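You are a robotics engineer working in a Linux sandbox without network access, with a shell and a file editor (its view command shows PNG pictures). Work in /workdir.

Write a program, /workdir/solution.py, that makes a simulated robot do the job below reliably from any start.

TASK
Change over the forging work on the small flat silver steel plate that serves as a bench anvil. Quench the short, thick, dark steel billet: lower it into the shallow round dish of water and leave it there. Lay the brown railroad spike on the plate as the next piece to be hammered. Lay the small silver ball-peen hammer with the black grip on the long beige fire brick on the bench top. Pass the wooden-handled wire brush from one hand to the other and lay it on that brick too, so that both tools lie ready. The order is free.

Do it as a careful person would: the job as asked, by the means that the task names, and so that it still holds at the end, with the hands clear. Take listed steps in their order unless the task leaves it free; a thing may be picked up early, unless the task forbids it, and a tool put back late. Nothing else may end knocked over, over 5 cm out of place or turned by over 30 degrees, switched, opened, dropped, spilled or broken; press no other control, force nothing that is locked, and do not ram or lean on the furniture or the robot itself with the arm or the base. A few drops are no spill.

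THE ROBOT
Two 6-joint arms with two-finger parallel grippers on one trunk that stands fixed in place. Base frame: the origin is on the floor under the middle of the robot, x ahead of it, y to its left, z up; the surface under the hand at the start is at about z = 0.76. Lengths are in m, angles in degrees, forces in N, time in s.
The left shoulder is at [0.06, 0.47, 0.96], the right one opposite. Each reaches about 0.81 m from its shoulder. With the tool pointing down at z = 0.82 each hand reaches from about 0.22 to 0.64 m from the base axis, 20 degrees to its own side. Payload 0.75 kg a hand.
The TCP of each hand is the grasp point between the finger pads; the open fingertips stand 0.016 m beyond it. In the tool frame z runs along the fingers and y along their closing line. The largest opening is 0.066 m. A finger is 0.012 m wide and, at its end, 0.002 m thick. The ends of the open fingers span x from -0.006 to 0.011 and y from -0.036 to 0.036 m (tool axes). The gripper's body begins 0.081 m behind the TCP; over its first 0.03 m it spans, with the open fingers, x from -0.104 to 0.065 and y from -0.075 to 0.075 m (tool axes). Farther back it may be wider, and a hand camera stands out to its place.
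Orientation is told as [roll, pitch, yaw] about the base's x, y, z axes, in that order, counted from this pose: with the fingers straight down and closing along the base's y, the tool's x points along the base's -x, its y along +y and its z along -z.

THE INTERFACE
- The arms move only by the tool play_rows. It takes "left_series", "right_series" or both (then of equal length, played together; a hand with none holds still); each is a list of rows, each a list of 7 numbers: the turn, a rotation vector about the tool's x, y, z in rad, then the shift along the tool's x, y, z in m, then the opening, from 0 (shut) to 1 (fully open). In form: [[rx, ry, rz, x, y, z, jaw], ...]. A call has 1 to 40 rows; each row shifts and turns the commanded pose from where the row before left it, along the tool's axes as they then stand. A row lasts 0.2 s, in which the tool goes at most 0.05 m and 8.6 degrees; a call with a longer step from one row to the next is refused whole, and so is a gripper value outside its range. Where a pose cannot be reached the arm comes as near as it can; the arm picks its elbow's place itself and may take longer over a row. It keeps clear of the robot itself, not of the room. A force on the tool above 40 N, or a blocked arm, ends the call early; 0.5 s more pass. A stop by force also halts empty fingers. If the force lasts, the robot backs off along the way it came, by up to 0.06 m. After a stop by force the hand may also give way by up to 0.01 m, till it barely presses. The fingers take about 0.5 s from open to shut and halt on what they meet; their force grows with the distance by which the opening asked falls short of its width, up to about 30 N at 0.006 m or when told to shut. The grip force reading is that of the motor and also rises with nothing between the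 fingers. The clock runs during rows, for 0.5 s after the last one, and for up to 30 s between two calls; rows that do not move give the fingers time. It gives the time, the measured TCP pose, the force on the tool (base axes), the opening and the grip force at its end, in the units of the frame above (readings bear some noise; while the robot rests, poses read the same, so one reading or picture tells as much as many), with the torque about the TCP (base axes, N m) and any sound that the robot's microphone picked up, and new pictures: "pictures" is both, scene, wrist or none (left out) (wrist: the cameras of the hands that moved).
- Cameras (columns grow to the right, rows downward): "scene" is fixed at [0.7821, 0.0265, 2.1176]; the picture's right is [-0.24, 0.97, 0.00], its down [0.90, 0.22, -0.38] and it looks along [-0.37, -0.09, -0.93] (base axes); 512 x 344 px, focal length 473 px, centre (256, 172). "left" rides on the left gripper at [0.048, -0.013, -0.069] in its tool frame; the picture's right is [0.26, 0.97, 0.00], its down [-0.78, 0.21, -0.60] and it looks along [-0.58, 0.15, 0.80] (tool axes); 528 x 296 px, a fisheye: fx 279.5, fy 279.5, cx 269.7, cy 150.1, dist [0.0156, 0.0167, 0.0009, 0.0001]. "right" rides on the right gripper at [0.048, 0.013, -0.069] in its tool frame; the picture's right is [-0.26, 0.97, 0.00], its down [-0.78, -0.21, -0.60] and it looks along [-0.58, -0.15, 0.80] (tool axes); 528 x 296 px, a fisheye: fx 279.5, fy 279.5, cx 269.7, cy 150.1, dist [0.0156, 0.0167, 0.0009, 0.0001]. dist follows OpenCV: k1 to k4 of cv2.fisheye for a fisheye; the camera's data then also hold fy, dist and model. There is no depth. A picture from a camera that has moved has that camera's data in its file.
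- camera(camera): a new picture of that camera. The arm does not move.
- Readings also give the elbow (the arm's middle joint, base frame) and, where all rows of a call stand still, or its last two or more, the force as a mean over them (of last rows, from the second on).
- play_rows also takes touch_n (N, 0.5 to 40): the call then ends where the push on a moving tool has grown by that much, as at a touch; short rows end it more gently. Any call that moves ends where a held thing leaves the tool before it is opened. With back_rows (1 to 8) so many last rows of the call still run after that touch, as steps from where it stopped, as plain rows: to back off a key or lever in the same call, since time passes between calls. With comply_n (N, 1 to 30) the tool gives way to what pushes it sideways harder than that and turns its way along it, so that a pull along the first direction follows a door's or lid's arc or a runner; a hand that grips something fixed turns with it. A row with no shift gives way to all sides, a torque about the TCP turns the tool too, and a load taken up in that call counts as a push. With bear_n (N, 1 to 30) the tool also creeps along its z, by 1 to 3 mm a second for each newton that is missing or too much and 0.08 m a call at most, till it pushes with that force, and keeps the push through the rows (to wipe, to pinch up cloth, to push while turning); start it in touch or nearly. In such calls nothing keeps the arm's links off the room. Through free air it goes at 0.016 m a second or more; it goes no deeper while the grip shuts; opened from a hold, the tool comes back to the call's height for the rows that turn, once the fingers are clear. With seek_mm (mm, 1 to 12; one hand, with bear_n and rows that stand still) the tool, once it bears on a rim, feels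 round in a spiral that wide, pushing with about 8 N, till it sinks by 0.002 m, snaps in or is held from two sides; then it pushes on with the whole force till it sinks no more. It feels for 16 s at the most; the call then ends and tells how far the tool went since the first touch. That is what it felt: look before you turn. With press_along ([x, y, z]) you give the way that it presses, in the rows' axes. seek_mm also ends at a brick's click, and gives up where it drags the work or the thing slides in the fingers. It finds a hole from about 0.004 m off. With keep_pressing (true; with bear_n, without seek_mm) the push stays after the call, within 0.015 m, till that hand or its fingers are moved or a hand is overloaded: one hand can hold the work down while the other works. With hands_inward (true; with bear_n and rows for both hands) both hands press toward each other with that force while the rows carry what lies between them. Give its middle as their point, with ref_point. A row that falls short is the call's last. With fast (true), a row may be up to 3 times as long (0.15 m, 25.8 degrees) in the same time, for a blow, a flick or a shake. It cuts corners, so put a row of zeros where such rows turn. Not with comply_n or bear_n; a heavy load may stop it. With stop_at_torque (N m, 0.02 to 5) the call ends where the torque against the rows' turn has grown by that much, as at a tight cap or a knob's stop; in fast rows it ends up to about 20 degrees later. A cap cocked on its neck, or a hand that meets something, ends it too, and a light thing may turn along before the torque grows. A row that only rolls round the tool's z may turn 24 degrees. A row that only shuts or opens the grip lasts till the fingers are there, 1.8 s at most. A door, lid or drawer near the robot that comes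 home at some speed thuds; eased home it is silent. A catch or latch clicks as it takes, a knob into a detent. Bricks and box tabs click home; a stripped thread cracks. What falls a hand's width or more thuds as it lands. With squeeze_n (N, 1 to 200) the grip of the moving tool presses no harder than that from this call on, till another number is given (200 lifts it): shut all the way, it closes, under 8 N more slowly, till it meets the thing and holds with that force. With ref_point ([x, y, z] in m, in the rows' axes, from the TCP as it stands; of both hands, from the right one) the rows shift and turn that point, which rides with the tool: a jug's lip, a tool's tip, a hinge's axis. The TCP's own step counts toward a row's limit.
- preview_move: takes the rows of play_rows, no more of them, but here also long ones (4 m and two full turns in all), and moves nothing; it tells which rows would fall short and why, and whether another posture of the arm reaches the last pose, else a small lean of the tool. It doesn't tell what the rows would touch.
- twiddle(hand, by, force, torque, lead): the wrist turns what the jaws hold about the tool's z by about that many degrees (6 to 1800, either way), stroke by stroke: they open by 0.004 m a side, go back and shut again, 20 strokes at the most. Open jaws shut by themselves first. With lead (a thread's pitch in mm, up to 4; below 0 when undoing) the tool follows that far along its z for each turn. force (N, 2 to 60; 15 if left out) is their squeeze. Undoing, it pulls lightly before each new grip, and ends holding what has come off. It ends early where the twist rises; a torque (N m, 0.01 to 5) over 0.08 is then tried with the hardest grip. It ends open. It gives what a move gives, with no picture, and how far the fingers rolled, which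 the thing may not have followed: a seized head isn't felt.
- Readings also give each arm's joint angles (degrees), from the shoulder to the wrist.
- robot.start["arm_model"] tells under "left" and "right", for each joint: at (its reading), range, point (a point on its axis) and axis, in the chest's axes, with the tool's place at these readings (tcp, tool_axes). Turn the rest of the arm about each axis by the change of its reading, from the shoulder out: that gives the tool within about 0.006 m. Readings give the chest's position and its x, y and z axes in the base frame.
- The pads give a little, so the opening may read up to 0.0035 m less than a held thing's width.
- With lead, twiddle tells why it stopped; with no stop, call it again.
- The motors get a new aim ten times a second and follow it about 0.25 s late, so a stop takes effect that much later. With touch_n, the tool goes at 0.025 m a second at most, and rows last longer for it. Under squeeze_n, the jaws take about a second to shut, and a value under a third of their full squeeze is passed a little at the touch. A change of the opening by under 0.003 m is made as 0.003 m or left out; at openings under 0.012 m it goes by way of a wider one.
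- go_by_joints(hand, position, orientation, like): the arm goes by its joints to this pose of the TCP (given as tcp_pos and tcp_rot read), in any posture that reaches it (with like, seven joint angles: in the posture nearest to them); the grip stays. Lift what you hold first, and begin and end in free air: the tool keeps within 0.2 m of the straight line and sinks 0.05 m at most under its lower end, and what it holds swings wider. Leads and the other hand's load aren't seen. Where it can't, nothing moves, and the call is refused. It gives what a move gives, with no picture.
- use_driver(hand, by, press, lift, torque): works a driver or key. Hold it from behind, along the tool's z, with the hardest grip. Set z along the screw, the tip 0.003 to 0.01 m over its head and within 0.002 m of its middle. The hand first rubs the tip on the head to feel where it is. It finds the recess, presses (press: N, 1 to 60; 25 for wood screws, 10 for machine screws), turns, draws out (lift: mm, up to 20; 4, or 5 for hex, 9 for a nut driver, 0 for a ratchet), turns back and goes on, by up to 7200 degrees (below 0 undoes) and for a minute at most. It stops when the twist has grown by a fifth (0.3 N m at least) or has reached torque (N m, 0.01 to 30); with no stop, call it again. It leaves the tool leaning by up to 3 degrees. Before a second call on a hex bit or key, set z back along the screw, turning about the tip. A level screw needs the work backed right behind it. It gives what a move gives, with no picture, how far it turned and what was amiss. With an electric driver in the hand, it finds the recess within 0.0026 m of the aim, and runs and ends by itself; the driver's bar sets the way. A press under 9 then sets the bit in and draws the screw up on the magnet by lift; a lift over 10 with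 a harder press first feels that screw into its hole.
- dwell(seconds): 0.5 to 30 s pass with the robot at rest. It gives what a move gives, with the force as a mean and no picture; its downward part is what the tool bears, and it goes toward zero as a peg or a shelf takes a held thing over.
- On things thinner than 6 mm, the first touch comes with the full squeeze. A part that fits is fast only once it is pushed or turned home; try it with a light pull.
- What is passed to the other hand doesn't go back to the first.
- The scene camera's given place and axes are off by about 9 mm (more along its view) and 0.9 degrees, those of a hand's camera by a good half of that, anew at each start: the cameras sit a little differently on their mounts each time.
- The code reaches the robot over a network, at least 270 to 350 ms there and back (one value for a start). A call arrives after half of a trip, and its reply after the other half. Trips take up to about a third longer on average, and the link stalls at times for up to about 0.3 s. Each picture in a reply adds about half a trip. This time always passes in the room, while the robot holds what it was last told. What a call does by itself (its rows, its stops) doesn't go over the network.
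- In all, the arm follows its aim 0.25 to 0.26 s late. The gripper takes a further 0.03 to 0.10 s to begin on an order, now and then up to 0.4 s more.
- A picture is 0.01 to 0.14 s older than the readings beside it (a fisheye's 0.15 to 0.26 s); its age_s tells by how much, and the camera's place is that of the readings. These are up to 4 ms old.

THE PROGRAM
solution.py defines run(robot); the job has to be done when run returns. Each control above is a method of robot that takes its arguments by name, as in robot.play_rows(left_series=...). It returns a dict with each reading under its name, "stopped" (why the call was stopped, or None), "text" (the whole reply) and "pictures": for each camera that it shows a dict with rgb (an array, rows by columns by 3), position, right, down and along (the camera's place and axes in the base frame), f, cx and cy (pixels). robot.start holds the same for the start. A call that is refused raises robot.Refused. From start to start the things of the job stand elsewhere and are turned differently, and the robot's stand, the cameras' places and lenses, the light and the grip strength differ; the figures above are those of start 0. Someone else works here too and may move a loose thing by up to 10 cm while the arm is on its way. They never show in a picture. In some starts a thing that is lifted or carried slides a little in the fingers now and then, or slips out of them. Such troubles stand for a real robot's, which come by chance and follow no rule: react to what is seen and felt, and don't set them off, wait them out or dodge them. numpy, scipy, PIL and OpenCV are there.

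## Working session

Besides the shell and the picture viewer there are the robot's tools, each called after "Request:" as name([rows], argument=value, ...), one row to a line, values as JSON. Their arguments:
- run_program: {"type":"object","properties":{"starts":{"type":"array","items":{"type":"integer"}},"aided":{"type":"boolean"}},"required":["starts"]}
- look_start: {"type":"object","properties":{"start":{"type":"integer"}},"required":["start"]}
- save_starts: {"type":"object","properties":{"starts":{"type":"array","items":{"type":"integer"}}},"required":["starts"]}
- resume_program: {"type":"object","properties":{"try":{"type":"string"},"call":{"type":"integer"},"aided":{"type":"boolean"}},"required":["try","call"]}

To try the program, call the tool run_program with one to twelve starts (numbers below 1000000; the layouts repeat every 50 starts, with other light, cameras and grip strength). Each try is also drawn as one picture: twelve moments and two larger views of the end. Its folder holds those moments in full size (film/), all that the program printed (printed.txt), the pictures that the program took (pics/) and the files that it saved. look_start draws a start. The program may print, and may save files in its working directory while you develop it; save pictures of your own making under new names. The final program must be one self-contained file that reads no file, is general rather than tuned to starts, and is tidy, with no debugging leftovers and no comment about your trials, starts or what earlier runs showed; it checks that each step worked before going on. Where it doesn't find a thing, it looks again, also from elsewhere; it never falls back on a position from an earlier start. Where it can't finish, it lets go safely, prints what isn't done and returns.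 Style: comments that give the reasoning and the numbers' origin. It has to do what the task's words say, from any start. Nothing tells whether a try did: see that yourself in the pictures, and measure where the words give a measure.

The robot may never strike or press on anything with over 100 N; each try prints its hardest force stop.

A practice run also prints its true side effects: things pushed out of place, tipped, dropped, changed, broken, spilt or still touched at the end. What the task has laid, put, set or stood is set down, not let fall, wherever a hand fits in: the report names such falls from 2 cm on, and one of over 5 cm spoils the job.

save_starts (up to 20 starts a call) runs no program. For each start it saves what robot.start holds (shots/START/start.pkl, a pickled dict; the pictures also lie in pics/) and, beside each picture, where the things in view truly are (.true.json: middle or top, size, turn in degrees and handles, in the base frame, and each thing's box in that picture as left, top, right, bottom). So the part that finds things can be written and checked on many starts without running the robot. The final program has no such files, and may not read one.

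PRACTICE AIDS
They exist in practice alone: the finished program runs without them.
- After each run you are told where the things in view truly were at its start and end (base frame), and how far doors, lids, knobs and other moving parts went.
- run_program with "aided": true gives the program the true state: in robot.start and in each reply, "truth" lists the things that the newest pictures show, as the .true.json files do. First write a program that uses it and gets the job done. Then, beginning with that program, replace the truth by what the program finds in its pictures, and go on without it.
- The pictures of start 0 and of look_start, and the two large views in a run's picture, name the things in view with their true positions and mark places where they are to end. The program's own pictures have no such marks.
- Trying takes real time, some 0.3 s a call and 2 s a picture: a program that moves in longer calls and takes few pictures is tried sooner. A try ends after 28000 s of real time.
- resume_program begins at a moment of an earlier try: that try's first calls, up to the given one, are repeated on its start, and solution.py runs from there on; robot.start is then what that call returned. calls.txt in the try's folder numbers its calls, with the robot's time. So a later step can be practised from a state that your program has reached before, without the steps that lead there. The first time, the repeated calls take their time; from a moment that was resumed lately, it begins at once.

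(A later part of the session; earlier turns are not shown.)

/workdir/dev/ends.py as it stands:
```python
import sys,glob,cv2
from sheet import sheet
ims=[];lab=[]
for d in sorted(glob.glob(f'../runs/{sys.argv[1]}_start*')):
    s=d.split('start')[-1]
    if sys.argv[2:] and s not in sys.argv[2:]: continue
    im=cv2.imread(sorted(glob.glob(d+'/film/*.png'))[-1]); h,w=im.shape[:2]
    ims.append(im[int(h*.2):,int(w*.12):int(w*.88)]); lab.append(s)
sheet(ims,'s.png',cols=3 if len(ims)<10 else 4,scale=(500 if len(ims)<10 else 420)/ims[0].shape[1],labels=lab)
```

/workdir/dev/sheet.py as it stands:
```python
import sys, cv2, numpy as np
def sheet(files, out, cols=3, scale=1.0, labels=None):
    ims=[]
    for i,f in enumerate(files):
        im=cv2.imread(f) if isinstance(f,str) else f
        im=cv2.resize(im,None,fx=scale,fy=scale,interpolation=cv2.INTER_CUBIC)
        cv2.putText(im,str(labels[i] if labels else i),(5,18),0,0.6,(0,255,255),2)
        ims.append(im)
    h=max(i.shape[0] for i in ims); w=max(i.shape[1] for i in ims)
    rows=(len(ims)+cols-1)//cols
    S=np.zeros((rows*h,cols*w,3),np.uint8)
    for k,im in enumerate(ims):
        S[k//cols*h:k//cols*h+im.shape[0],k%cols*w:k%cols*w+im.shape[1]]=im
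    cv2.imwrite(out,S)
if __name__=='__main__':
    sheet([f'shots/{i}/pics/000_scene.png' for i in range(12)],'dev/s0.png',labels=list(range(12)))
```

View /workdir/dev/s.png

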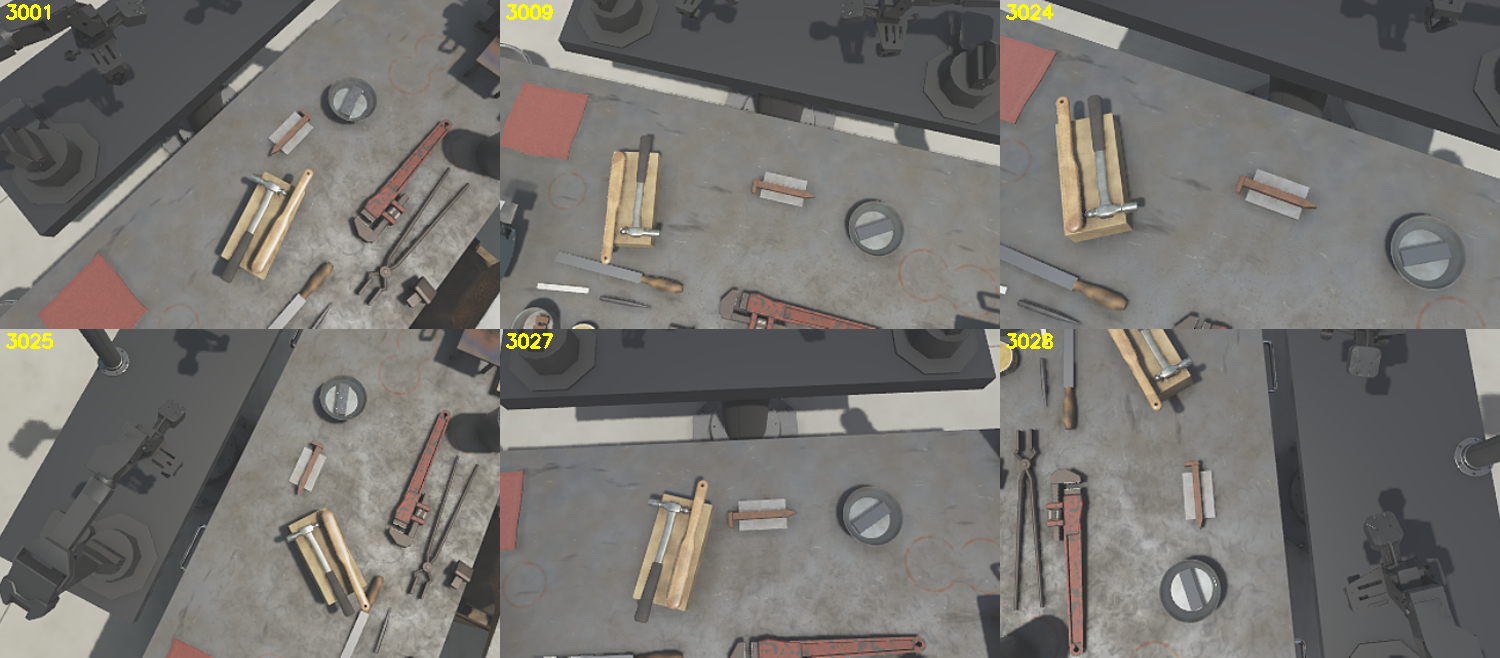

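Request:
run_program(starts=[4030,4031,4033,4034,4035,4036,4037,4038], aided=false)

```text
start 4030: the program ran to its end; ended at 289 s after 136 calls; force stops 0; side effects: none; picture: runs/045_start4030/film.png
truly, at the start (base frame, m): steel billet middle [0.42, -0.08, 0.779], turned -90.0 degrees; flux dish middle [0.399, 0.085, 0.781], turned -14.0 degrees; railroad spike middle [0.337, -0.101, 0.768], turned -90.0 degrees; steel plate middle [0.42, -0.08, 0.764], turned -90.0 degrees; ball-peen hammer middle [0.31, -0.394, 0.77], turned -90.0 degrees; large fire brick middle [0.488, -0.289, 0.792], turned 128.0 degrees; wire brush middle [0.267, 0.15, 0.78], turned 89.0 degrees; pipe wrench middle [0.728, 0.065, 0.773], turned -90.0 degrees
truly, at the end (base frame, m): steel billet middle [0.4, 0.087, 0.775], turned -121.0 degrees; flux dish middle [0.4, 0.086, 0.781], turned -14.0 degrees; railroad spike middle [0.432, -0.068, 0.776], turned -90.0 degrees; steel plate middle [0.42, -0.08, 0.764], turned -90.0 degrees; ball-peen hammer middle [0.485, -0.331, 0.833], turned -53.0 degrees; large fire brick middle [0.488, -0.289, 0.792], turned 128.0 degrees; wire brush middle [0.527, -0.29, 0.844], turned 121.0 degrees; oil quench can middle [0.305, 0.575, 0.93], turned -80.0 degrees
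truly, parts that move: right bench drawer slides from 0 (shut) to 330 (open) mm: 0 at the start, 0 to 0 on the way, 0 at the end; wrench jaw slides from -12 (shut) to 30 (open) mm: -0 at the start, -0 to -0 on the way, -0 at the end; wrench nut turns from -1080 (shut) to 2700 (open) degrees: -0 at the start, -0 to -0 on the way, -0 at the end; box jaw tongs rein turns from -7 (shut) to 28 (open) degrees: -0.1 at the start, -0.1 to -0.1 on the way, -0.1 at the end; left bench drawer slides from 0 (shut) to 330 (open) mm: 0 at the start, 0 to 0 on the way, 0 at the end

start 4031: the program ran to its end; ended at 381 s after 177 calls; force stops 0; side effects: none; picture: runs/045_start4031/film.png
truly, at the start (base frame, m): steel billet middle [0.42, -0.03, 0.779], turned -90.0 degrees; flux dish middle [0.415, 0.141, 0.781], turned 59.0 degrees; railroad spike middle [0.323, -0.058, 0.768], turned -78.0 degrees; steel plate middle [0.42, -0.03, 0.764], turned -90.0 degrees; ball-peen hammer middle [0.31, -0.344, 0.77], turned -90.0 degrees; large fire brick middle [0.504, -0.336, 0.792], turned -152.0 degrees; wire brush middle [0.258, 0.053, 0.78], turned 90.0 degrees; right bench drawer middle [0.378, -0.37, 0.644], slid to 0.0 (shut 0.0, open 0.33); pipe wrench middle [0.728, 0.115, 0.773], turned -90.0 degrees
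truly, at the end (base frame, m): steel billet middle [0.417, 0.137, 0.775], turned -106.0 degrees; flux dish middle [0.418, 0.138, 0.781], turned 60.0 degrees; railroad spike middle [0.429, -0.019, 0.776], turned -91.0 degrees; steel plate middle [0.421, -0.028, 0.764], turned -90.0 degrees; ball-peen hammer middle [0.473, -0.315, 0.833], turned -154.0 degrees; large fire brick middle [0.504, -0.336, 0.792], turned -152.0 degrees; wire brush middle [0.506, -0.369, 0.844], turned 22.0 degrees
truly, parts that move: right bench drawer slides from 0 (shut) to 330 (open) mm: 0 at the start, 0 to 0 on the way, 0 at the end; wrench jaw slides from -12 (shut) to 30 (open) mm: -0 at the start, -0 to -0 on the way, -0 at the end; wrench nut turns from -1080 (shut) to 2700 (open) degrees: -0 at the start, -0 to -0 on the way, -0 at the end; left bench drawer slides from 0 (shut) to 330 (open) mm: 0 at the start, 0 to 0 on the way, 0 at the end; box jaw tongs rein turns from -7 (shut) to 28 (open) degrees: -0.1 at the start, -0.1 to -0.1 on the way, -0.1 at the end

start 4033: the program ran to its end; ended at 301 s after 140 calls; force stops 0; side effects: none; picture: runs/045_start4033/film.png
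truly, at the start (base frame, m): steel billet middle [0.42, 0.02, 0.779], turned -90.0 degrees; flux dish middle [0.511, 0.202, 0.781], turned 44.0 degrees; railroad spike middle [0.334, -0.003, 0.768], turned 104.0 degrees; steel plate middle [0.42, 0.02, 0.764], turned -90.0 degrees; ball-peen hammer middle [0.31, -0.294, 0.77], turned -90.0 degrees; large fire brick middle [0.513, -0.27, 0.792], turned 84.0 degrees; wire brush middle [0.249, 0.192, 0.78], turned 88.0 degrees; right bench drawer middle [0.378, -0.32, 0.644], slid to 0.0 (shut 0.0, open 0.33)
truly, at the end (base frame, m): flux dish middle [0.512, 0.201, 0.781], turned 45.0 degrees; railroad spike middle [0.416, 0.01, 0.776], turned 91.0 degrees; steel plate middle [0.42, 0.02, 0.764], turned -90.0 degrees; ball-peen hammer middle [0.48, -0.291, 0.833], turned -97.0 degrees; large fire brick middle [0.513, -0.27, 0.792], turned 84.0 degrees; wire brush middle [0.546, -0.289, 0.844], turned 78.0 degrees
truly, parts that move: right bench drawer slides from 0 (shut) to 330 (open) mm: 0 at the start, 0 to 0 on the way, 0 at the end; wrench jaw slides from -12 (shut) to 30 (open) mm: -0 at the start, -0 to -0 on the way, -0 at the end; wrench nut turns from -1080 (shut) to 2700 (open) degrees: -0 at the start, -0 to -0 on the way, -0 at the end; box jaw tongs rein turns from -7 (shut) to 28 (open) degrees: -0.1 at the start, -0.1 to -0.1 on the way, -0.1 at the end; left bench drawer slides from 0 (shut) to 330 (open) mm: 0 at the start, 0 to 0 on the way, 0 at the end

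start 4034: the program ran to its end; ended at 355 s after 164 calls; force stops 0; side effects: none; picture: runs/045_start4034/film.png
truly, at the start (base frame, m): steel billet middle [0.42, -0.03, 0.779], turned -90.0 degrees; flux dish middle [0.509, 0.232, 0.781], turned -153.0 degrees; railroad spike middle [0.304, -0.096, 0.768], turned -104.0 degrees; steel plate middle [0.42, -0.03, 0.764], turned -90.0 degrees; ball-peen hammer middle [0.31, -0.344, 0.77], turned -90.0 degrees; large fire brick middle [0.554, -0.26, 0.792], turned 137.0 degrees; wire brush middle [0.25, 0.186, 0.78], turned 84.0 degrees
truly, at the end (base frame, m): steel billet middle [0.512, 0.229, 0.775], turned -59.0 degrees; flux dish middle [0.512, 0.23, 0.781], turned -153.0 degrees; railroad spike middle [0.431, -0.019, 0.776], turned -90.0 degrees; steel plate middle [0.42, -0.03, 0.764], turned -90.0 degrees; ball-peen hammer middle [0.557, -0.302, 0.833], turned -44.0 degrees; large fire brick middle [0.554, -0.26, 0.792], turned 137.0 degrees; wire brush middle [0.564, -0.217, 0.844], turned -50.0 degrees
truly, parts that move: right bench drawer slides from 0 (shut) to 330 (open) mm: 0 at the start, 0 to 0 on the way, 0 at the end; wrench jaw slides from -12 (shut) to 30 (open) mm: -0 at the start, -0 to -0 on the way, -0 at the end; wrench nut turns from -1080 (shut) to 2700 (open) degrees: -0 at the start, -0 to -0 on the way, -0 at the end; box jaw tongs rein turns from -7 (shut) to 28 (open) degrees: -0.1 at the start, -0.1 to -0.1 on the way, -0.1 at the end; left bench drawer slides from 0 (shut) to 330 (open) mm: 0 at the start, 0 to 0 on the way, 0 at the end; forge door turns from 0 (shut) to 100 (open) degrees: 0 at the start, 0 to 0 on the way, 0 at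 the end; igniter button slides from 0 (shut) to 8 (open) mm: -0 at the start, -0 to -0 on the way, -0 at the end

start 4035: the program ran to its end; ended at 304 s after 137 calls; force stops 0; side effects: none; picture: runs/045_start4035/film.png
truly, at the start (base frame, m): steel billet middle [0.42, 0.07, 0.779], turned -90.0 degrees; flux dish middle [0.46, 0.284, 0.781], turned 106.0 degrees; railroad spike middle [0.275, -0.014, 0.768], turned 68.0 degrees; steel plate middle [0.42, 0.07, 0.764], turned -90.0 degrees; ball-peen hammer middle [0.31, -0.244, 0.77], turned -90.0 degrees; large fire brick middle [0.545, -0.295, 0.792], turned -52.0 degrees; wire brush middle [0.263, 0.232, 0.78], turned 102.0 degrees
truly, at the end (base frame, m): flux dish middle [0.463, 0.283, 0.781], turned 106.0 degrees; railroad spike middle [0.416, 0.06, 0.776], turned 91.0 degrees; steel plate middle [0.42, 0.07, 0.764], turned -90.0 degrees; ball-peen hammer middle [0.542, -0.335, 0.833], turned -53.0 degrees; large fire brick middle [0.545, -0.295, 0.792], turned -52.0 degrees; wire brush middle [0.562, -0.255, 0.844], turned -58.0 degrees
truly, parts that move: right bench drawer slides from 0 (shut) to 330 (open) mm: 0 at the start, 0 to 0 on the way, 0 at the end; wrench jaw slides from -12 (shut) to 30 (open) mm: -0 at the start, -0 to -0 on the way, -0 at the end; wrench nut turns from -1080 (shut) to 2700 (open) degrees: -0 at the start, -0 to -0 on the way, -0 at the end; left bench drawer slides from 0 (shut) to 330 (open) mm: 0 at the start, 0 to 0 on the way, 0 at the end; box jaw tongs rein turns from -7 (shut) to 28 (open) degrees: -0.1 at the start, -0.1 to -0.1 on the way, -0.1 at the end

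start 4036: the program ran to its end; ended at 291 s after 136 calls; force stops 0; side effects: none; picture: runs/045_start4036/film.png
truly, at the start (base frame, m): steel billet middle [0.42, 0.07, 0.779], turned -90.0 degrees; flux dish middle [0.422, 0.321, 0.781], turned -104.0 degrees; railroad spike middle [0.337, 0.049, 0.768], turned -90.0 degrees; steel plate middle [0.42, 0.07, 0.764], turned -90.0 degrees; ball-peen hammer middle [0.31, -0.244, 0.77], turned -90.0 degrees; large fire brick middle [0.492, -0.288, 0.792], turned -132.0 degrees; wire brush middle [0.268, 0.101, 0.78], turned -89.0 degrees; right bench drawer middle [0.378, -0.27, 0.644], slid to 0.0 (shut 0.0, open 0.33)
truly, at the end (base frame, m): flux dish middle [0.422, 0.32, 0.781], turned -104.0 degrees; railroad spike middle [0.43, 0.072, 0.776], turned -90.0 degrees; steel plate middle [0.42, 0.07, 0.764], turned -90.0 degrees; ball-peen hammer middle [0.455, -0.283, 0.833], turned -134.0 degrees; large fire brick middle [0.492, -0.288, 0.792], turned -132.0 degrees; wire brush middle [0.539, -0.287, 0.844], turned -133.0 degrees
truly, parts that move: right bench drawer slides from 0 (shut) to 330 (open) mm: 0 at the start, 0 to 0 on the way, 0 at the end; wrench jaw slides from -12 (shut) to 30 (open) mm: -0 at the start, -0 to -0 on the way, -0 at the end; wrench nut turns from -1080 (shut) to 2700 (open) degrees: -0 at the start, -0 to -0 on the way, -0 at the end; left bench drawer slides from 0 (shut) to 330 (open) mm: 0 at the start, 0 to 0 on the way, 0 at the end; grinding wheel turns from 0 (shut) to 360 (open) degrees: 0 at the start, 0 to 0 on the way, 0 at the end; box jaw tongs rein turns from -7 (shut) to 28 (open) degrees: -0.1 at the start, -0.1 to -0.1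 on the way, -0.1 at the end

start 4037: the program ran to its end; ended at 341 s after 164 calls; force stops 0; side effects: none; picture: runs/045_start4037/film.png
truly, at the start (base frame, m): steel billet middle [0.47, -0.08, 0.779], turned -90.0 degrees; flux dish middle [0.573, 0.156, 0.781], turned -116.0 degrees; railroad spike middle [0.387, -0.101, 0.768], turned -90.0 degrees; steel plate middle [0.47, -0.08, 0.764], turned -90.0 degrees; ball-peen hammer middle [0.36, -0.394, 0.77], turned -90.0 degrees; large fire brick middle [0.588, -0.251, 0.792], turned -19.0 degrees; wire brush middle [0.313, 0.069, 0.78], turned 78.0 degrees; right bench drawer middle [0.428, -0.42, 0.644], slid to 0.0 (shut 0.0, open 0.33); wrench jaw middle [0.788, -0.118, 0.777], slid to -0.0 (shut -0.012, open 0.03)
truly, at the end (base frame, m): steel billet middle [0.579, 0.153, 0.775], turned -31.0 degrees; flux dish middle [0.577, 0.153, 0.781], turned -116.0 degrees; railroad spike middle [0.48, -0.074, 0.776], turned -92.0 degrees; steel plate middle [0.466, -0.081, 0.764], turned -91.0 degrees; ball-peen hammer middle [0.605, -0.293, 0.833], turned -20.0 degrees; large fire brick middle [0.588, -0.251, 0.792], turned -19.0 degrees; wire brush middle [0.586, -0.215, 0.844], turned -18.0 degrees; steel lid middle [0.355, 0.575, 1.113], turned -90.0 degrees
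truly, parts that move: right bench drawer slides from 0 (shut) to 330 (open) mm: 0 at the start, 0 to 0 on the way, 0 at the end; wrench jaw slides from -12 (shut) to 30 (open) mm: -0 at the start, -0 to -0 on the way, -0 at the end; wrench nut turns from -1080 (shut) to 2700 (open) degrees: -0 at the start, -0 to -0 on the way, -0 at the end; box jaw tongs rein turns from -7 (shut) to 28 (open) degrees: -0.1 at the start, -0.1 to -0.1 on the way, -0.1 at the end; left bench drawer slides from 0 (shut) to 330 (open) mm: 0 at the start, 0 to 0 on the way, 0 at the end; forge door turns from 0 (shut) to 100 (open) degrees: 0 at the start, 0 to 0 on the way, 0 at the end

start 4038: the program ran to its end; ended at 260 s after 127 calls; force stops 0; side effects: none; picture: runs/045_start4038/film.png
truly, at the start (base frame, m): steel billet middle [0.42, 0.07, 0.779], turned -90.0 degrees; flux dish middle [0.406, 0.375, 0.781], turned 22.0 degrees; railroad spike middle [0.338, 0.085, 0.768], turned -87.0 degrees; steel plate middle [0.42, 0.07, 0.764], turned -90.0 degrees; ball-peen hammer middle [0.31, -0.244, 0.77], turned -90.0 degrees; large fire brick middle [0.453, -0.281, 0.792], turned 81.0 degrees; wire brush middle [0.254, 0.272, 0.78], turned 85.0 degrees; right bench drawer middle [0.378, -0.27, 0.644], slid to 0.0 (shut 0.0, open 0.33)
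truly, at the end (base frame, m): flux dish middle [0.409, 0.373, 0.781], turned 22.0 degrees; railroad spike middle [0.433, 0.071, 0.776], turned -90.0 degrees; steel plate middle [0.42, 0.07, 0.764], turned -90.0 degrees; ball-peen hammer middle [0.421, -0.302, 0.833], turned -100.0 degrees; large fire brick middle [0.453, -0.281, 0.792], turned 81.0 degrees; wire brush middle [0.486, -0.302, 0.844], turned 74.0 degrees
truly, parts that move: right bench drawer slides from 0 (shut) to 330 (open) mm: 0 at the start, 0 to 0 on the way, 0 at the end; wrench jaw slides from -12 (shut) to 30 (open) mm: -0 at the start, -0 to -0 on the way, -0 at the end; left bench drawer slides from 0 (shut) to 330 (open) mm: 0 at the start, 0 to 0 on the way, 0 at the end; wrench nut turns from -1080 (shut) to 2700 (open) degrees: -0 at the start, -0 to -0 on the way, -0 at the end; box jaw tongs rein turns from -7 (shut) to 28 (open) degrees: -0.1 at the start, -0.1 to -0.1 on the way, -0.1 at the end; igniter button slides from 0 (shut) to 8 (open) mm: -0 at the start, -0 to -0 on the way, -0 at the end; forge door turns from 0 (shut) to 100 (open) degrees: 0 at the start, 0 to 0 on the way, 0 at the end
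```

Request:
run_program(starts=[4040,4041,4042,4043,4044,4046,4047,4049], aided=false)

```text
start 4040: the program ran to its end; ended at 313 s after 154 calls; force stops 0; side effects: none; picture: runs/046_start4040/film.png
truly, at the start (base frame, m): steel billet middle [0.42, -0.08, 0.779], turned -90.0 degrees; flux dish middle [0.403, 0.1, 0.781], turned -171.0 degrees; railroad spike middle [0.341, -0.086, 0.768], turned 94.0 degrees; steel plate middle [0.42, -0.08, 0.764], turned -90.0 degrees; ball-peen hammer middle [0.31, -0.394, 0.77], turned -90.0 degrees; large fire brick middle [0.479, -0.374, 0.792], turned -60.0 degrees; wire brush middle [0.27, 0.05, 0.78], turned -90.0 degrees; pipe wrench middle [0.728, 0.065, 0.773], turned -90.0 degrees
truly, at the end (base frame, m): steel billet middle [0.405, 0.095, 0.775], turned -75.0 degrees; flux dish middle [0.406, 0.096, 0.781], turned -171.0 degrees; railroad spike middle [0.416, -0.084, 0.776], turned 90.0 degrees; steel plate middle [0.421, -0.079, 0.764], turned -90.0 degrees; ball-peen hammer middle [0.468, -0.419, 0.833], turned -60.0 degrees; large fire brick middle [0.479, -0.374, 0.792], turned -60.0 degrees; wire brush middle [0.497, -0.345, 0.844], turned -59.0 degrees; steel lid middle [0.305, 0.575, 1.113], turned -90.0 degrees; oil quench can middle [0.305, 0.575, 0.93], turned -80.0 degrees
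truly, parts that move: right bench drawer slides from 0 (shut) to 330 (open) mm: 0 at the start, 0 to 0 on the way, 0 at the end; wrench jaw slides from -12 (shut) to 30 (open) mm: -0 at the start, -0 to -0 on the way, -0 at the end; wrench nut turns from -1080 (shut) to 2700 (open) degrees: -0 at the start, -0 to -0 on the way, -0 at the end; left bench drawer slides from 0 (shut) to 330 (open) mm: 0 at the start, 0 to 0 on the way, 0 at the end; box jaw tongs rein turns from -7 (shut) to 28 (open) degrees: -0.1 at the start, -0.1 to -0.1 on the way, -0.1 at the end; grinder switch turns from -22 (shut) to 22 (open) degrees: -22 at the start, -22 to -22 on the way, -22 at the end

start 4041: the program ran to its end; ended at 298 s after 150 calls; force stops 0; side effects: none; picture: runs/046_start4041/film.png
truly, at the start (base frame, m): steel billet middle [0.42, -0.03, 0.779], turned -90.0 degrees; flux dish middle [0.398, 0.159, 0.781], turned 132.0 degrees; railroad spike middle [0.334, -0.034, 0.768], turned 85.0 degrees; steel plate middle [0.42, -0.03, 0.764], turned -90.0 degrees; ball-peen hammer middle [0.31, -0.344, 0.77], turned -90.0 degrees; large fire brick middle [0.509, -0.25, 0.792], turned 39.0 degrees; wire brush middle [0.27, 0.1, 0.78], turned -90.0 degrees; pipe wrench middle [0.728, 0.115, 0.773], turned -90.0 degrees; left bench drawer middle [0.378, 0.41, 0.644], slid to 0.0 (shut 0.0, open 0.33)
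truly, at the end (base frame, m): steel billet middle [0.403, 0.156, 0.775], turned -75.0 degrees; flux dish middle [0.401, 0.155, 0.781], turned 132.0 degrees; railroad spike middle [0.42, -0.03, 0.776], turned 89.0 degrees; steel plate middle [0.42, -0.03, 0.764], turned -90.0 degrees; ball-peen hammer middle [0.471, -0.239, 0.833], turned -142.0 degrees; large fire brick middle [0.509, -0.25, 0.792], turned 38.0 degrees; wire brush middle [0.556, -0.256, 0.844], turned -142.0 degrees
truly, parts that move: left bench drawer slides from 0 (shut) to 330 (open) mm: 0 at the start, 0 to 0 on the way, 0 at the end; right bench drawer slides from 0 (shut) to 330 (open) mm: 0 at the start, 0 to 0 on the way, 0 at the end; wrench jaw slides from -12 (shut) to 30 (open) mm: -0 at the start, -0 to -0 on the way, -0 at the end; wrench nut turns from -1080 (shut) to 2700 (open) degrees: -0 at the start, -0 to -0 on the way, -0 at the end; box jaw tongs rein turns from -7 (shut) to 28 (open) degrees: -0.1 at the start, -0.1 to -0.1 on the way, -0.1 at the end

start 4042: the program ran to its end; ended at 348 s after 163 calls; force stops 0; side effects: none; picture: runs/046_start4042/film.png
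truly, at the start (base frame, m): steel billet middle [0.42, -0.08, 0.779], turned -90.0 degrees; flux dish middle [0.401, 0.124, 0.781], turned 127.0 degrees; railroad spike middle [0.333, -0.167, 0.768], turned 95.0 degrees; steel plate middle [0.42, -0.08, 0.764], turned -90.0 degrees; ball-peen hammer middle [0.31, -0.394, 0.77], turned -90.0 degrees; large fire brick middle [0.513, -0.455, 0.792], turned -27.0 degrees; wire brush middle [0.26, 0.053, 0.78], turned 91.0 degrees; pipe wrench middle [0.728, 0.065, 0.773], turned -90.0 degrees; left bench drawer middle [0.378, 0.36, 0.644], slid to 0.0 (shut 0.0, open 0.33)
truly, at the end (base frame, m): steel billet middle [0.402, 0.122, 0.775], turned -75.0 degrees; flux dish middle [0.402, 0.123, 0.781], turned 127.0 degrees; railroad spike middle [0.415, -0.083, 0.776], turned 90.0 degrees; steel plate middle [0.42, -0.08, 0.764], turned -90.0 degrees; ball-peen hammer middle [0.513, -0.411, 0.833], turned 152.0 degrees; large fire brick middle [0.513, -0.455, 0.792], turned -27.0 degrees; wire brush middle [0.517, -0.494, 0.844], turned 152.0 degrees; steel lid middle [0.305, 0.575, 1.113], turned -90.0 degrees; oil quench can middle [0.305, 0.575, 0.93], turned -80.0 degrees
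truly, parts that move: left bench drawer slides from 0 (shut) to 330 (open) mm: 0 at the start, 0 to 0 on the way, 0 at the end; right bench drawer slides from 0 (shut) to 330 (open) mm: 0 at the start, 0 to 0 on the way, 0 at the end; wrench jaw slides from -12 (shut) to 30 (open) mm: -0 at the start, -0 to -0 on the way, -0 at the end; wrench nut turns from -1080 (shut) to 2700 (open) degrees: -0 at the start, -0 to -0 on the way, -0 at the end; grinding wheel turns from 0 (shut) to 360 (open) degrees: 0 at the start, 0 to 0 on the way, 0 at the end; box jaw tongs rein turns from -7 (shut) to 28 (open) degrees: -0.1 at the start, -0.1 to -0.1 on the way, -0.1 at the end; forge door turns from 0 (shut) to 100 (open) degrees: 0 at the start, 0 to 0 on the way, 0 at the end; igniter button slides from 0 (shut) to 8 (open) mm: -0 at the start, -0 to -0 on the way, -0 at the end

start 4043: the program ran to its end; ended at 291 s after 142 calls; force stops 0; side effects: none; picture: runs/046_start4043/film.png
truly, at the start (base frame, m): steel billet middle [0.42, 0.02, 0.779], turned -90.0 degrees; flux dish middle [0.482, 0.19, 0.781], turned -45.0 degrees; railroad spike middle [0.337, -0.001, 0.768], turned -90.0 degrees; steel plate middle [0.42, 0.02, 0.764], turned -90.0 degrees; ball-peen hammer middle [0.31, -0.294, 0.77], turned -90.0 degrees; large fire brick middle [0.563, -0.278, 0.792], turned -99.0 degrees; wire brush middle [0.288, 0.231, 0.78], turned -106.0 degrees
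truly, at the end (base frame, m): flux dish middle [0.485, 0.187, 0.781], turned -45.0 degrees; railroad spike middle [0.428, 0.021, 0.776], turned -89.0 degrees; steel plate middle [0.42, 0.02, 0.764], turned -90.0 degrees; ball-peen hammer middle [0.529, -0.301, 0.833], turned -100.0 degrees; large fire brick middle [0.563, -0.278, 0.792], turned -99.0 degrees; wire brush middle [0.605, -0.259, 0.844], turned -100.0 degrees
truly, parts that move: right bench drawer slides from 0 (shut) to 330 (open) mm: 0 at the start, 0 to 0 on the way, 0 at the end; wrench jaw slides from -12 (shut) to 30 (open) mm: -0 at the start, -0 to -0 on the way, -0 at the end; wrench nut turns from -1080 (shut) to 2700 (open) degrees: -0 at the start, -0 to -0 on the way, -0 at the end; left bench drawer slides from 0 (shut) to 330 (open) mm: 0 at the start, 0 to 0 on the way, 0 at the end; box jaw tongs rein turns from -7 (shut) to 28 (open) degrees: -0.1 at the start, -0.1 to -0.1 on the way, -0.1 at the end

start 4044: the program ran to its end; ended at 318 s after 152 calls; force stops 0; side effects: none; picture: runs/046_start4044/film.png
truly, at the start (base frame, m): steel billet middle [0.42, -0.03, 0.779], turned -90.0 degrees; flux dish middle [0.448, 0.258, 0.781], turned 5.0 degrees; railroad spike middle [0.337, -0.051, 0.768], turned -90.0 degrees; steel plate middle [0.42, -0.03, 0.764], turned -90.0 degrees; ball-peen hammer middle [0.31, -0.344, 0.77], turned -90.0 degrees; large fire brick middle [0.54, -0.233, 0.792], turned 157.0 degrees; wire brush middle [0.249, 0.198, 0.78], turned 87.0 degrees
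truly, at the end (base frame, m): steel billet middle [0.452, 0.255, 0.775], turned -60.0 degrees; flux dish middle [0.451, 0.256, 0.781], turned 5.0 degrees; railroad spike middle [0.433, -0.018, 0.776], turned -91.0 degrees; steel plate middle [0.42, -0.03, 0.764], turned -90.0 degrees; ball-peen hammer middle [0.552, -0.276, 0.833], turned -24.0 degrees; large fire brick middle [0.54, -0.233, 0.792], turned 157.0 degrees; wire brush middle [0.537, -0.193, 0.844], turned -21.0 degrees
truly, parts that move: right bench drawer slides from 0 (shut) to 330 (open) mm: 0 at the start, 0 to 0 on the way, 0 at the end; wrench jaw slides from -12 (shut) to 30 (open) mm: -0 at the start, -0 to -0 on the way, -0 at the end; wrench nut turns from -1080 (shut) to 2700 (open) degrees: -0 at the start, -0 to -0 on the way, -0 at the end; box jaw tongs rein turns from -7 (shut) to 28 (open) degrees: -0.1 at the start, -0.1 to -0.1 on the way, -0.1 at the end; left bench drawer slides from 0 (shut) to 330 (open) mm: 0 at the start, 0 to 0 on the way, 0 at the end; igniter button slides from 0 (shut) to 8 (open) mm: -0 at the start, -0 to -0 on the way, -0 at the end; forge door turns from 0 (shut) to 100 (open) degrees: 0 at the start, 0 to 0 on the way, 0 at the end

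start 4046: the program ran to its end; ended at 294 s after 136 calls; force stops 0; side effects: none; picture: runs/046_start4046/film.png
truly, at the start (base frame, m): steel billet middle [0.42, 0.07, 0.779], turned -90.0 degrees; flux dish middle [0.448, 0.279, 0.781], turned -9.0 degrees; railroad spike middle [0.311, 0.032, 0.768], turned 82.0 degrees; steel plate middle [0.42, 0.07, 0.764], turned -90.0 degrees; ball-peen hammer middle [0.31, -0.244, 0.77], turned -90.0 degrees; large fire brick middle [0.489, -0.216, 0.792], turned 104.0 degrees; wire brush middle [0.312, 0.289, 0.78], turned -85.0 degrees
truly, at the end (base frame, m): flux dish middle [0.452, 0.276, 0.781], turned -9.0 degrees; railroad spike middle [0.417, 0.061, 0.776], turned 90.0 degrees; steel plate middle [0.42, 0.07, 0.764], turned -90.0 degrees; ball-peen hammer middle [0.468, -0.249, 0.833], turned -77.0 degrees; large fire brick middle [0.489, -0.216, 0.792], turned 104.0 degrees; wire brush middle [0.518, -0.185, 0.844], turned -76.0 degrees
truly, parts that move: right bench drawer slides from 0 (shut) to 330 (open) mm: 0 at the start, 0 to 0 on the way, 0 at the end; wrench jaw slides from -12 (shut) to 30 (open) mm: -0 at the start, -0 to -0 on the way, -0 at the end; wrench nut turns from -1080 (shut) to 2700 (open) degrees: -0 at the start, -0 to -0 on the way, -0 at the end; left bench drawer slides from 0 (shut) to 330 (open) mm: 0 at the start, 0 to 0 on the way, 0 at the end; grinding wheel turns from 0 (shut) to 360 (open) degrees: 0 at the start, 0 to 0 on the way, 0 at the end; grinder switch turns from -22 (shut) to 22 (open) degrees: -22 at the start, -22 to -22 on the way, -22 at the end; box jaw tongs rein turns from -7 (shut) to 28 (open) degrees: -0.1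 at the start, -0.1 to -0.1 on the way, -0.1 at the end

start 4047: the program ran to its end; ended at 271 s after 133 calls; force stops 0; side effects: none; picture: runs/046_start4047/film.png
truly, at the start (base frame, m): steel billet middle [0.47, 0.02, 0.779], turned -90.0 degrees; flux dish middle [0.567, 0.28, 0.781], turned 158.0 degrees; railroad spike middle [0.387, -0.001, 0.768], turned -90.0 degrees; steel plate middle [0.47, 0.02, 0.764], turned -90.0 degrees; ball-peen hammer middle [0.36, -0.294, 0.77], turned -90.0 degrees; large fire brick middle [0.567, -0.272, 0.792], turned -127.0 degrees; wire brush middle [0.319, 0.124, 0.78], turned 82.0 degrees
truly, at the end (base frame, m): flux dish middle [0.569, 0.278, 0.781], turned 158.0 degrees; railroad spike middle [0.48, 0.02, 0.776], turned -89.0 degrees; steel plate middle [0.47, 0.02, 0.764], turned -90.0 degrees; ball-peen hammer middle [0.527, -0.273, 0.833], turned -127.0 degrees; large fire brick middle [0.567, -0.272, 0.792], turned -127.0 degrees; wire brush middle [0.586, -0.298, 0.844], turned 45.0 degrees
truly, parts that move: right bench drawer slides from 0 (shut) to 330 (open) mm: 0 at the start, 0 to 0 on the way, 0 at the end; wrench jaw slides from -12 (shut) to 30 (open) mm: -0 at the start, -0 to -0 on the way, -0 at the end; wrench nut turns from -1080 (shut) to 2700 (open) degrees: -0 at the start, -0 to -0 on the way, -0 at the end; box jaw tongs rein turns from -7 (shut) to 28 (open) degrees: -0.1 at the start, -0.1 to -0.1 on the way, -0.1 at the end; left bench drawer slides from 0 (shut) to 330 (open) mm: 0 at the start, 0 to 0 on the way, 0 at the end; forge door turns from 0 (shut) to 100 (open) degrees: 0 at the start, 0 to 0 on the way, 0 at the end; igniter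 button slides from 0 (shut) to 8 (open) mm: -0 at the start, -0 to -0 on the way, -0 at the end

start 4049: the program ran to its end; ended at 346 s after 161 calls; force stops 0; side effects: none; picture: runs/046_start4049/film.png
truly, at the start (base frame, m): steel billet middle [0.47, -0.03, 0.779], turned -90.0 degrees; flux dish middle [0.471, 0.268, 0.781], turned -170.0 degrees; railroad spike middle [0.461, -0.147, 0.768], turned 179.0 degrees; steel plate middle [0.47, -0.03, 0.764], turned -90.0 degrees; ball-peen hammer middle [0.36, -0.344, 0.77], turned -90.0 degrees; large fire brick middle [0.545, -0.349, 0.792], turned -74.0 degrees; wire brush middle [0.318, 0.057, 0.78], turned 96.0 degrees
truly, at the end (base frame, m): steel billet middle [0.475, 0.265, 0.775], turned -59.0 degrees; flux dish middle [0.473, 0.266, 0.781], turned -171.0 degrees; railroad spike middle [0.482, -0.022, 0.776], turned -91.0 degrees; steel plate middle [0.47, -0.03, 0.764], turned -90.0 degrees; ball-peen hammer middle [0.526, -0.389, 0.833], turned -75.0 degrees; large fire brick middle [0.545, -0.349, 0.792], turned -74.0 degrees; wire brush middle [0.582, -0.362, 0.844], turned 98.0 degrees
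truly, parts that move: right bench drawer slides from 0 (shut) to 330 (open) mm: 0 at the start, 0 to 0 on the way, 0 at the end; wrench jaw slides from -12 (shut) to 30 (open) mm: -0 at the start, -0 to -0 on the way, -0 at the end; wrench nut turns from -1080 (shut) to 2700 (open) degrees: -0 at the start, -0 to -0 on the way, -0 at the end; left bench drawer slides from 0 (shut) to 330 (open) mm: 0 at the start, 0 to 0 on the way, 0 at the end; box jaw tongs rein turns from -7 (shut) to 28 (open) degrees: -0.1 at the start, -0.1 to -0.1 on the way, -0.1 at the end; igniter button slides from 0 (shut) to 8 (open) mm: -0 at the start, -0 to -0 on the way, -0 at the end; forge door turns from 0 (shut) to 100 (open) degrees: 0 at the start, 0 to 0 on the way, 0 at the end
```

```bash
cd /workdir/dev; python3 ends.py '04[56]' 4033 4035 4036 4038 4043 4046 4047; cmp /workdir/solution.py old/solution_v11.py && cmp /workdir/solution.py ../runs/046_start4049/solution.py && echo "final file = tested file"; grep -l . ../runs/0{39,40,44,45,46}_*/printed.txt
```

```text
final file = tested file
../runs/039_start603/printed.txt
../runs/040_start2008/printed.txt
../runs/044_start3025/printed.txt
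```

View /workdir/dev/s.png

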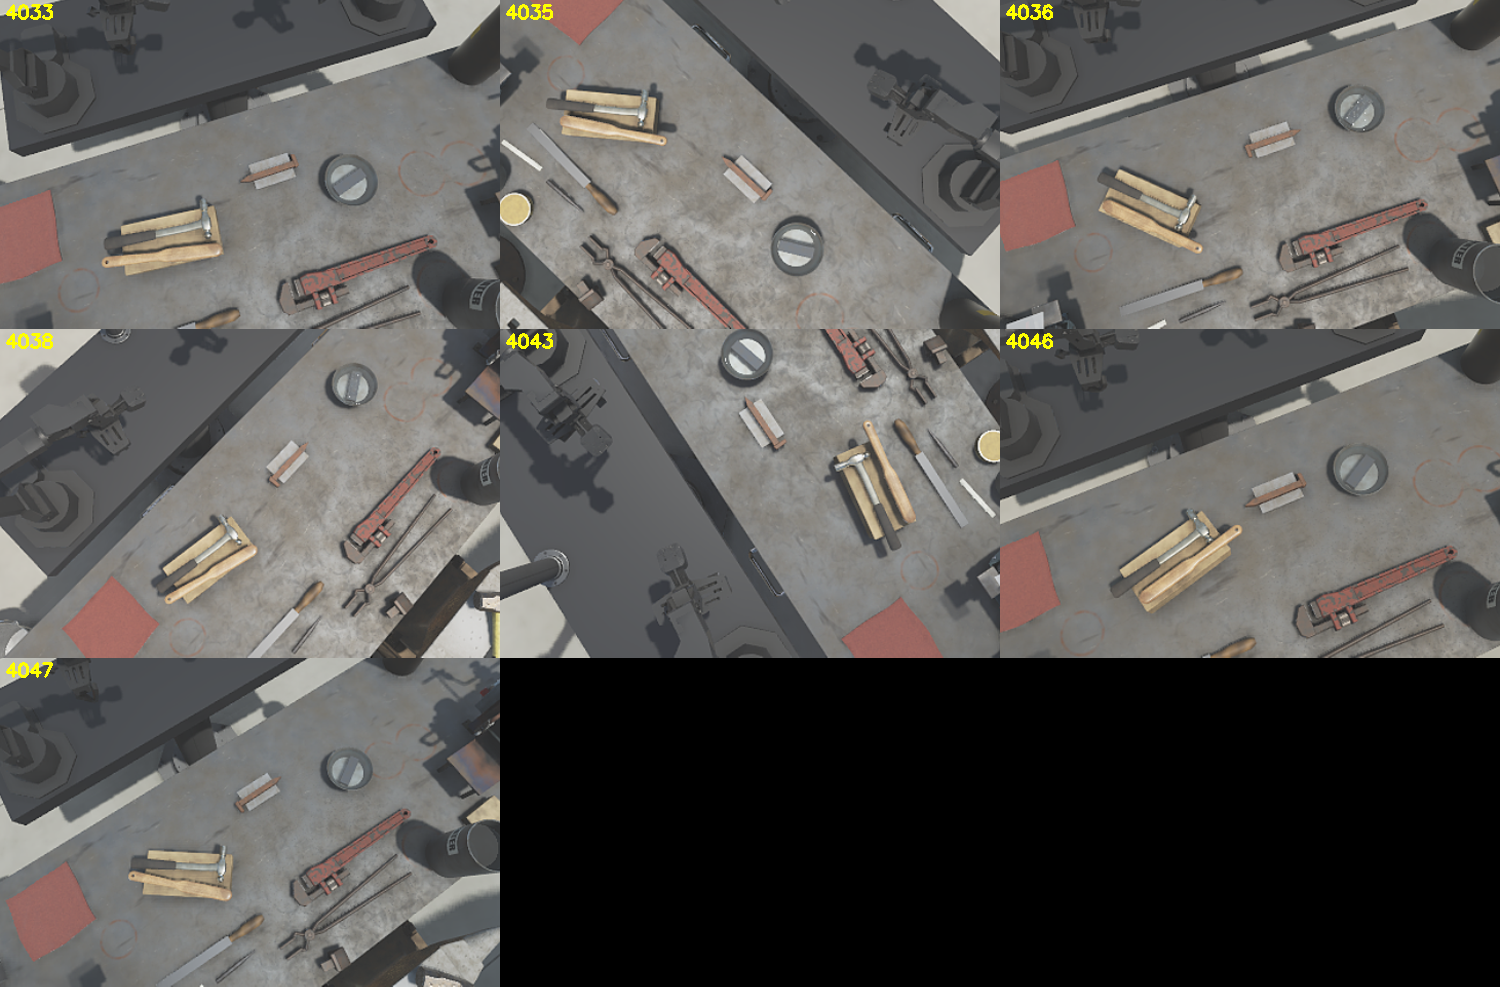

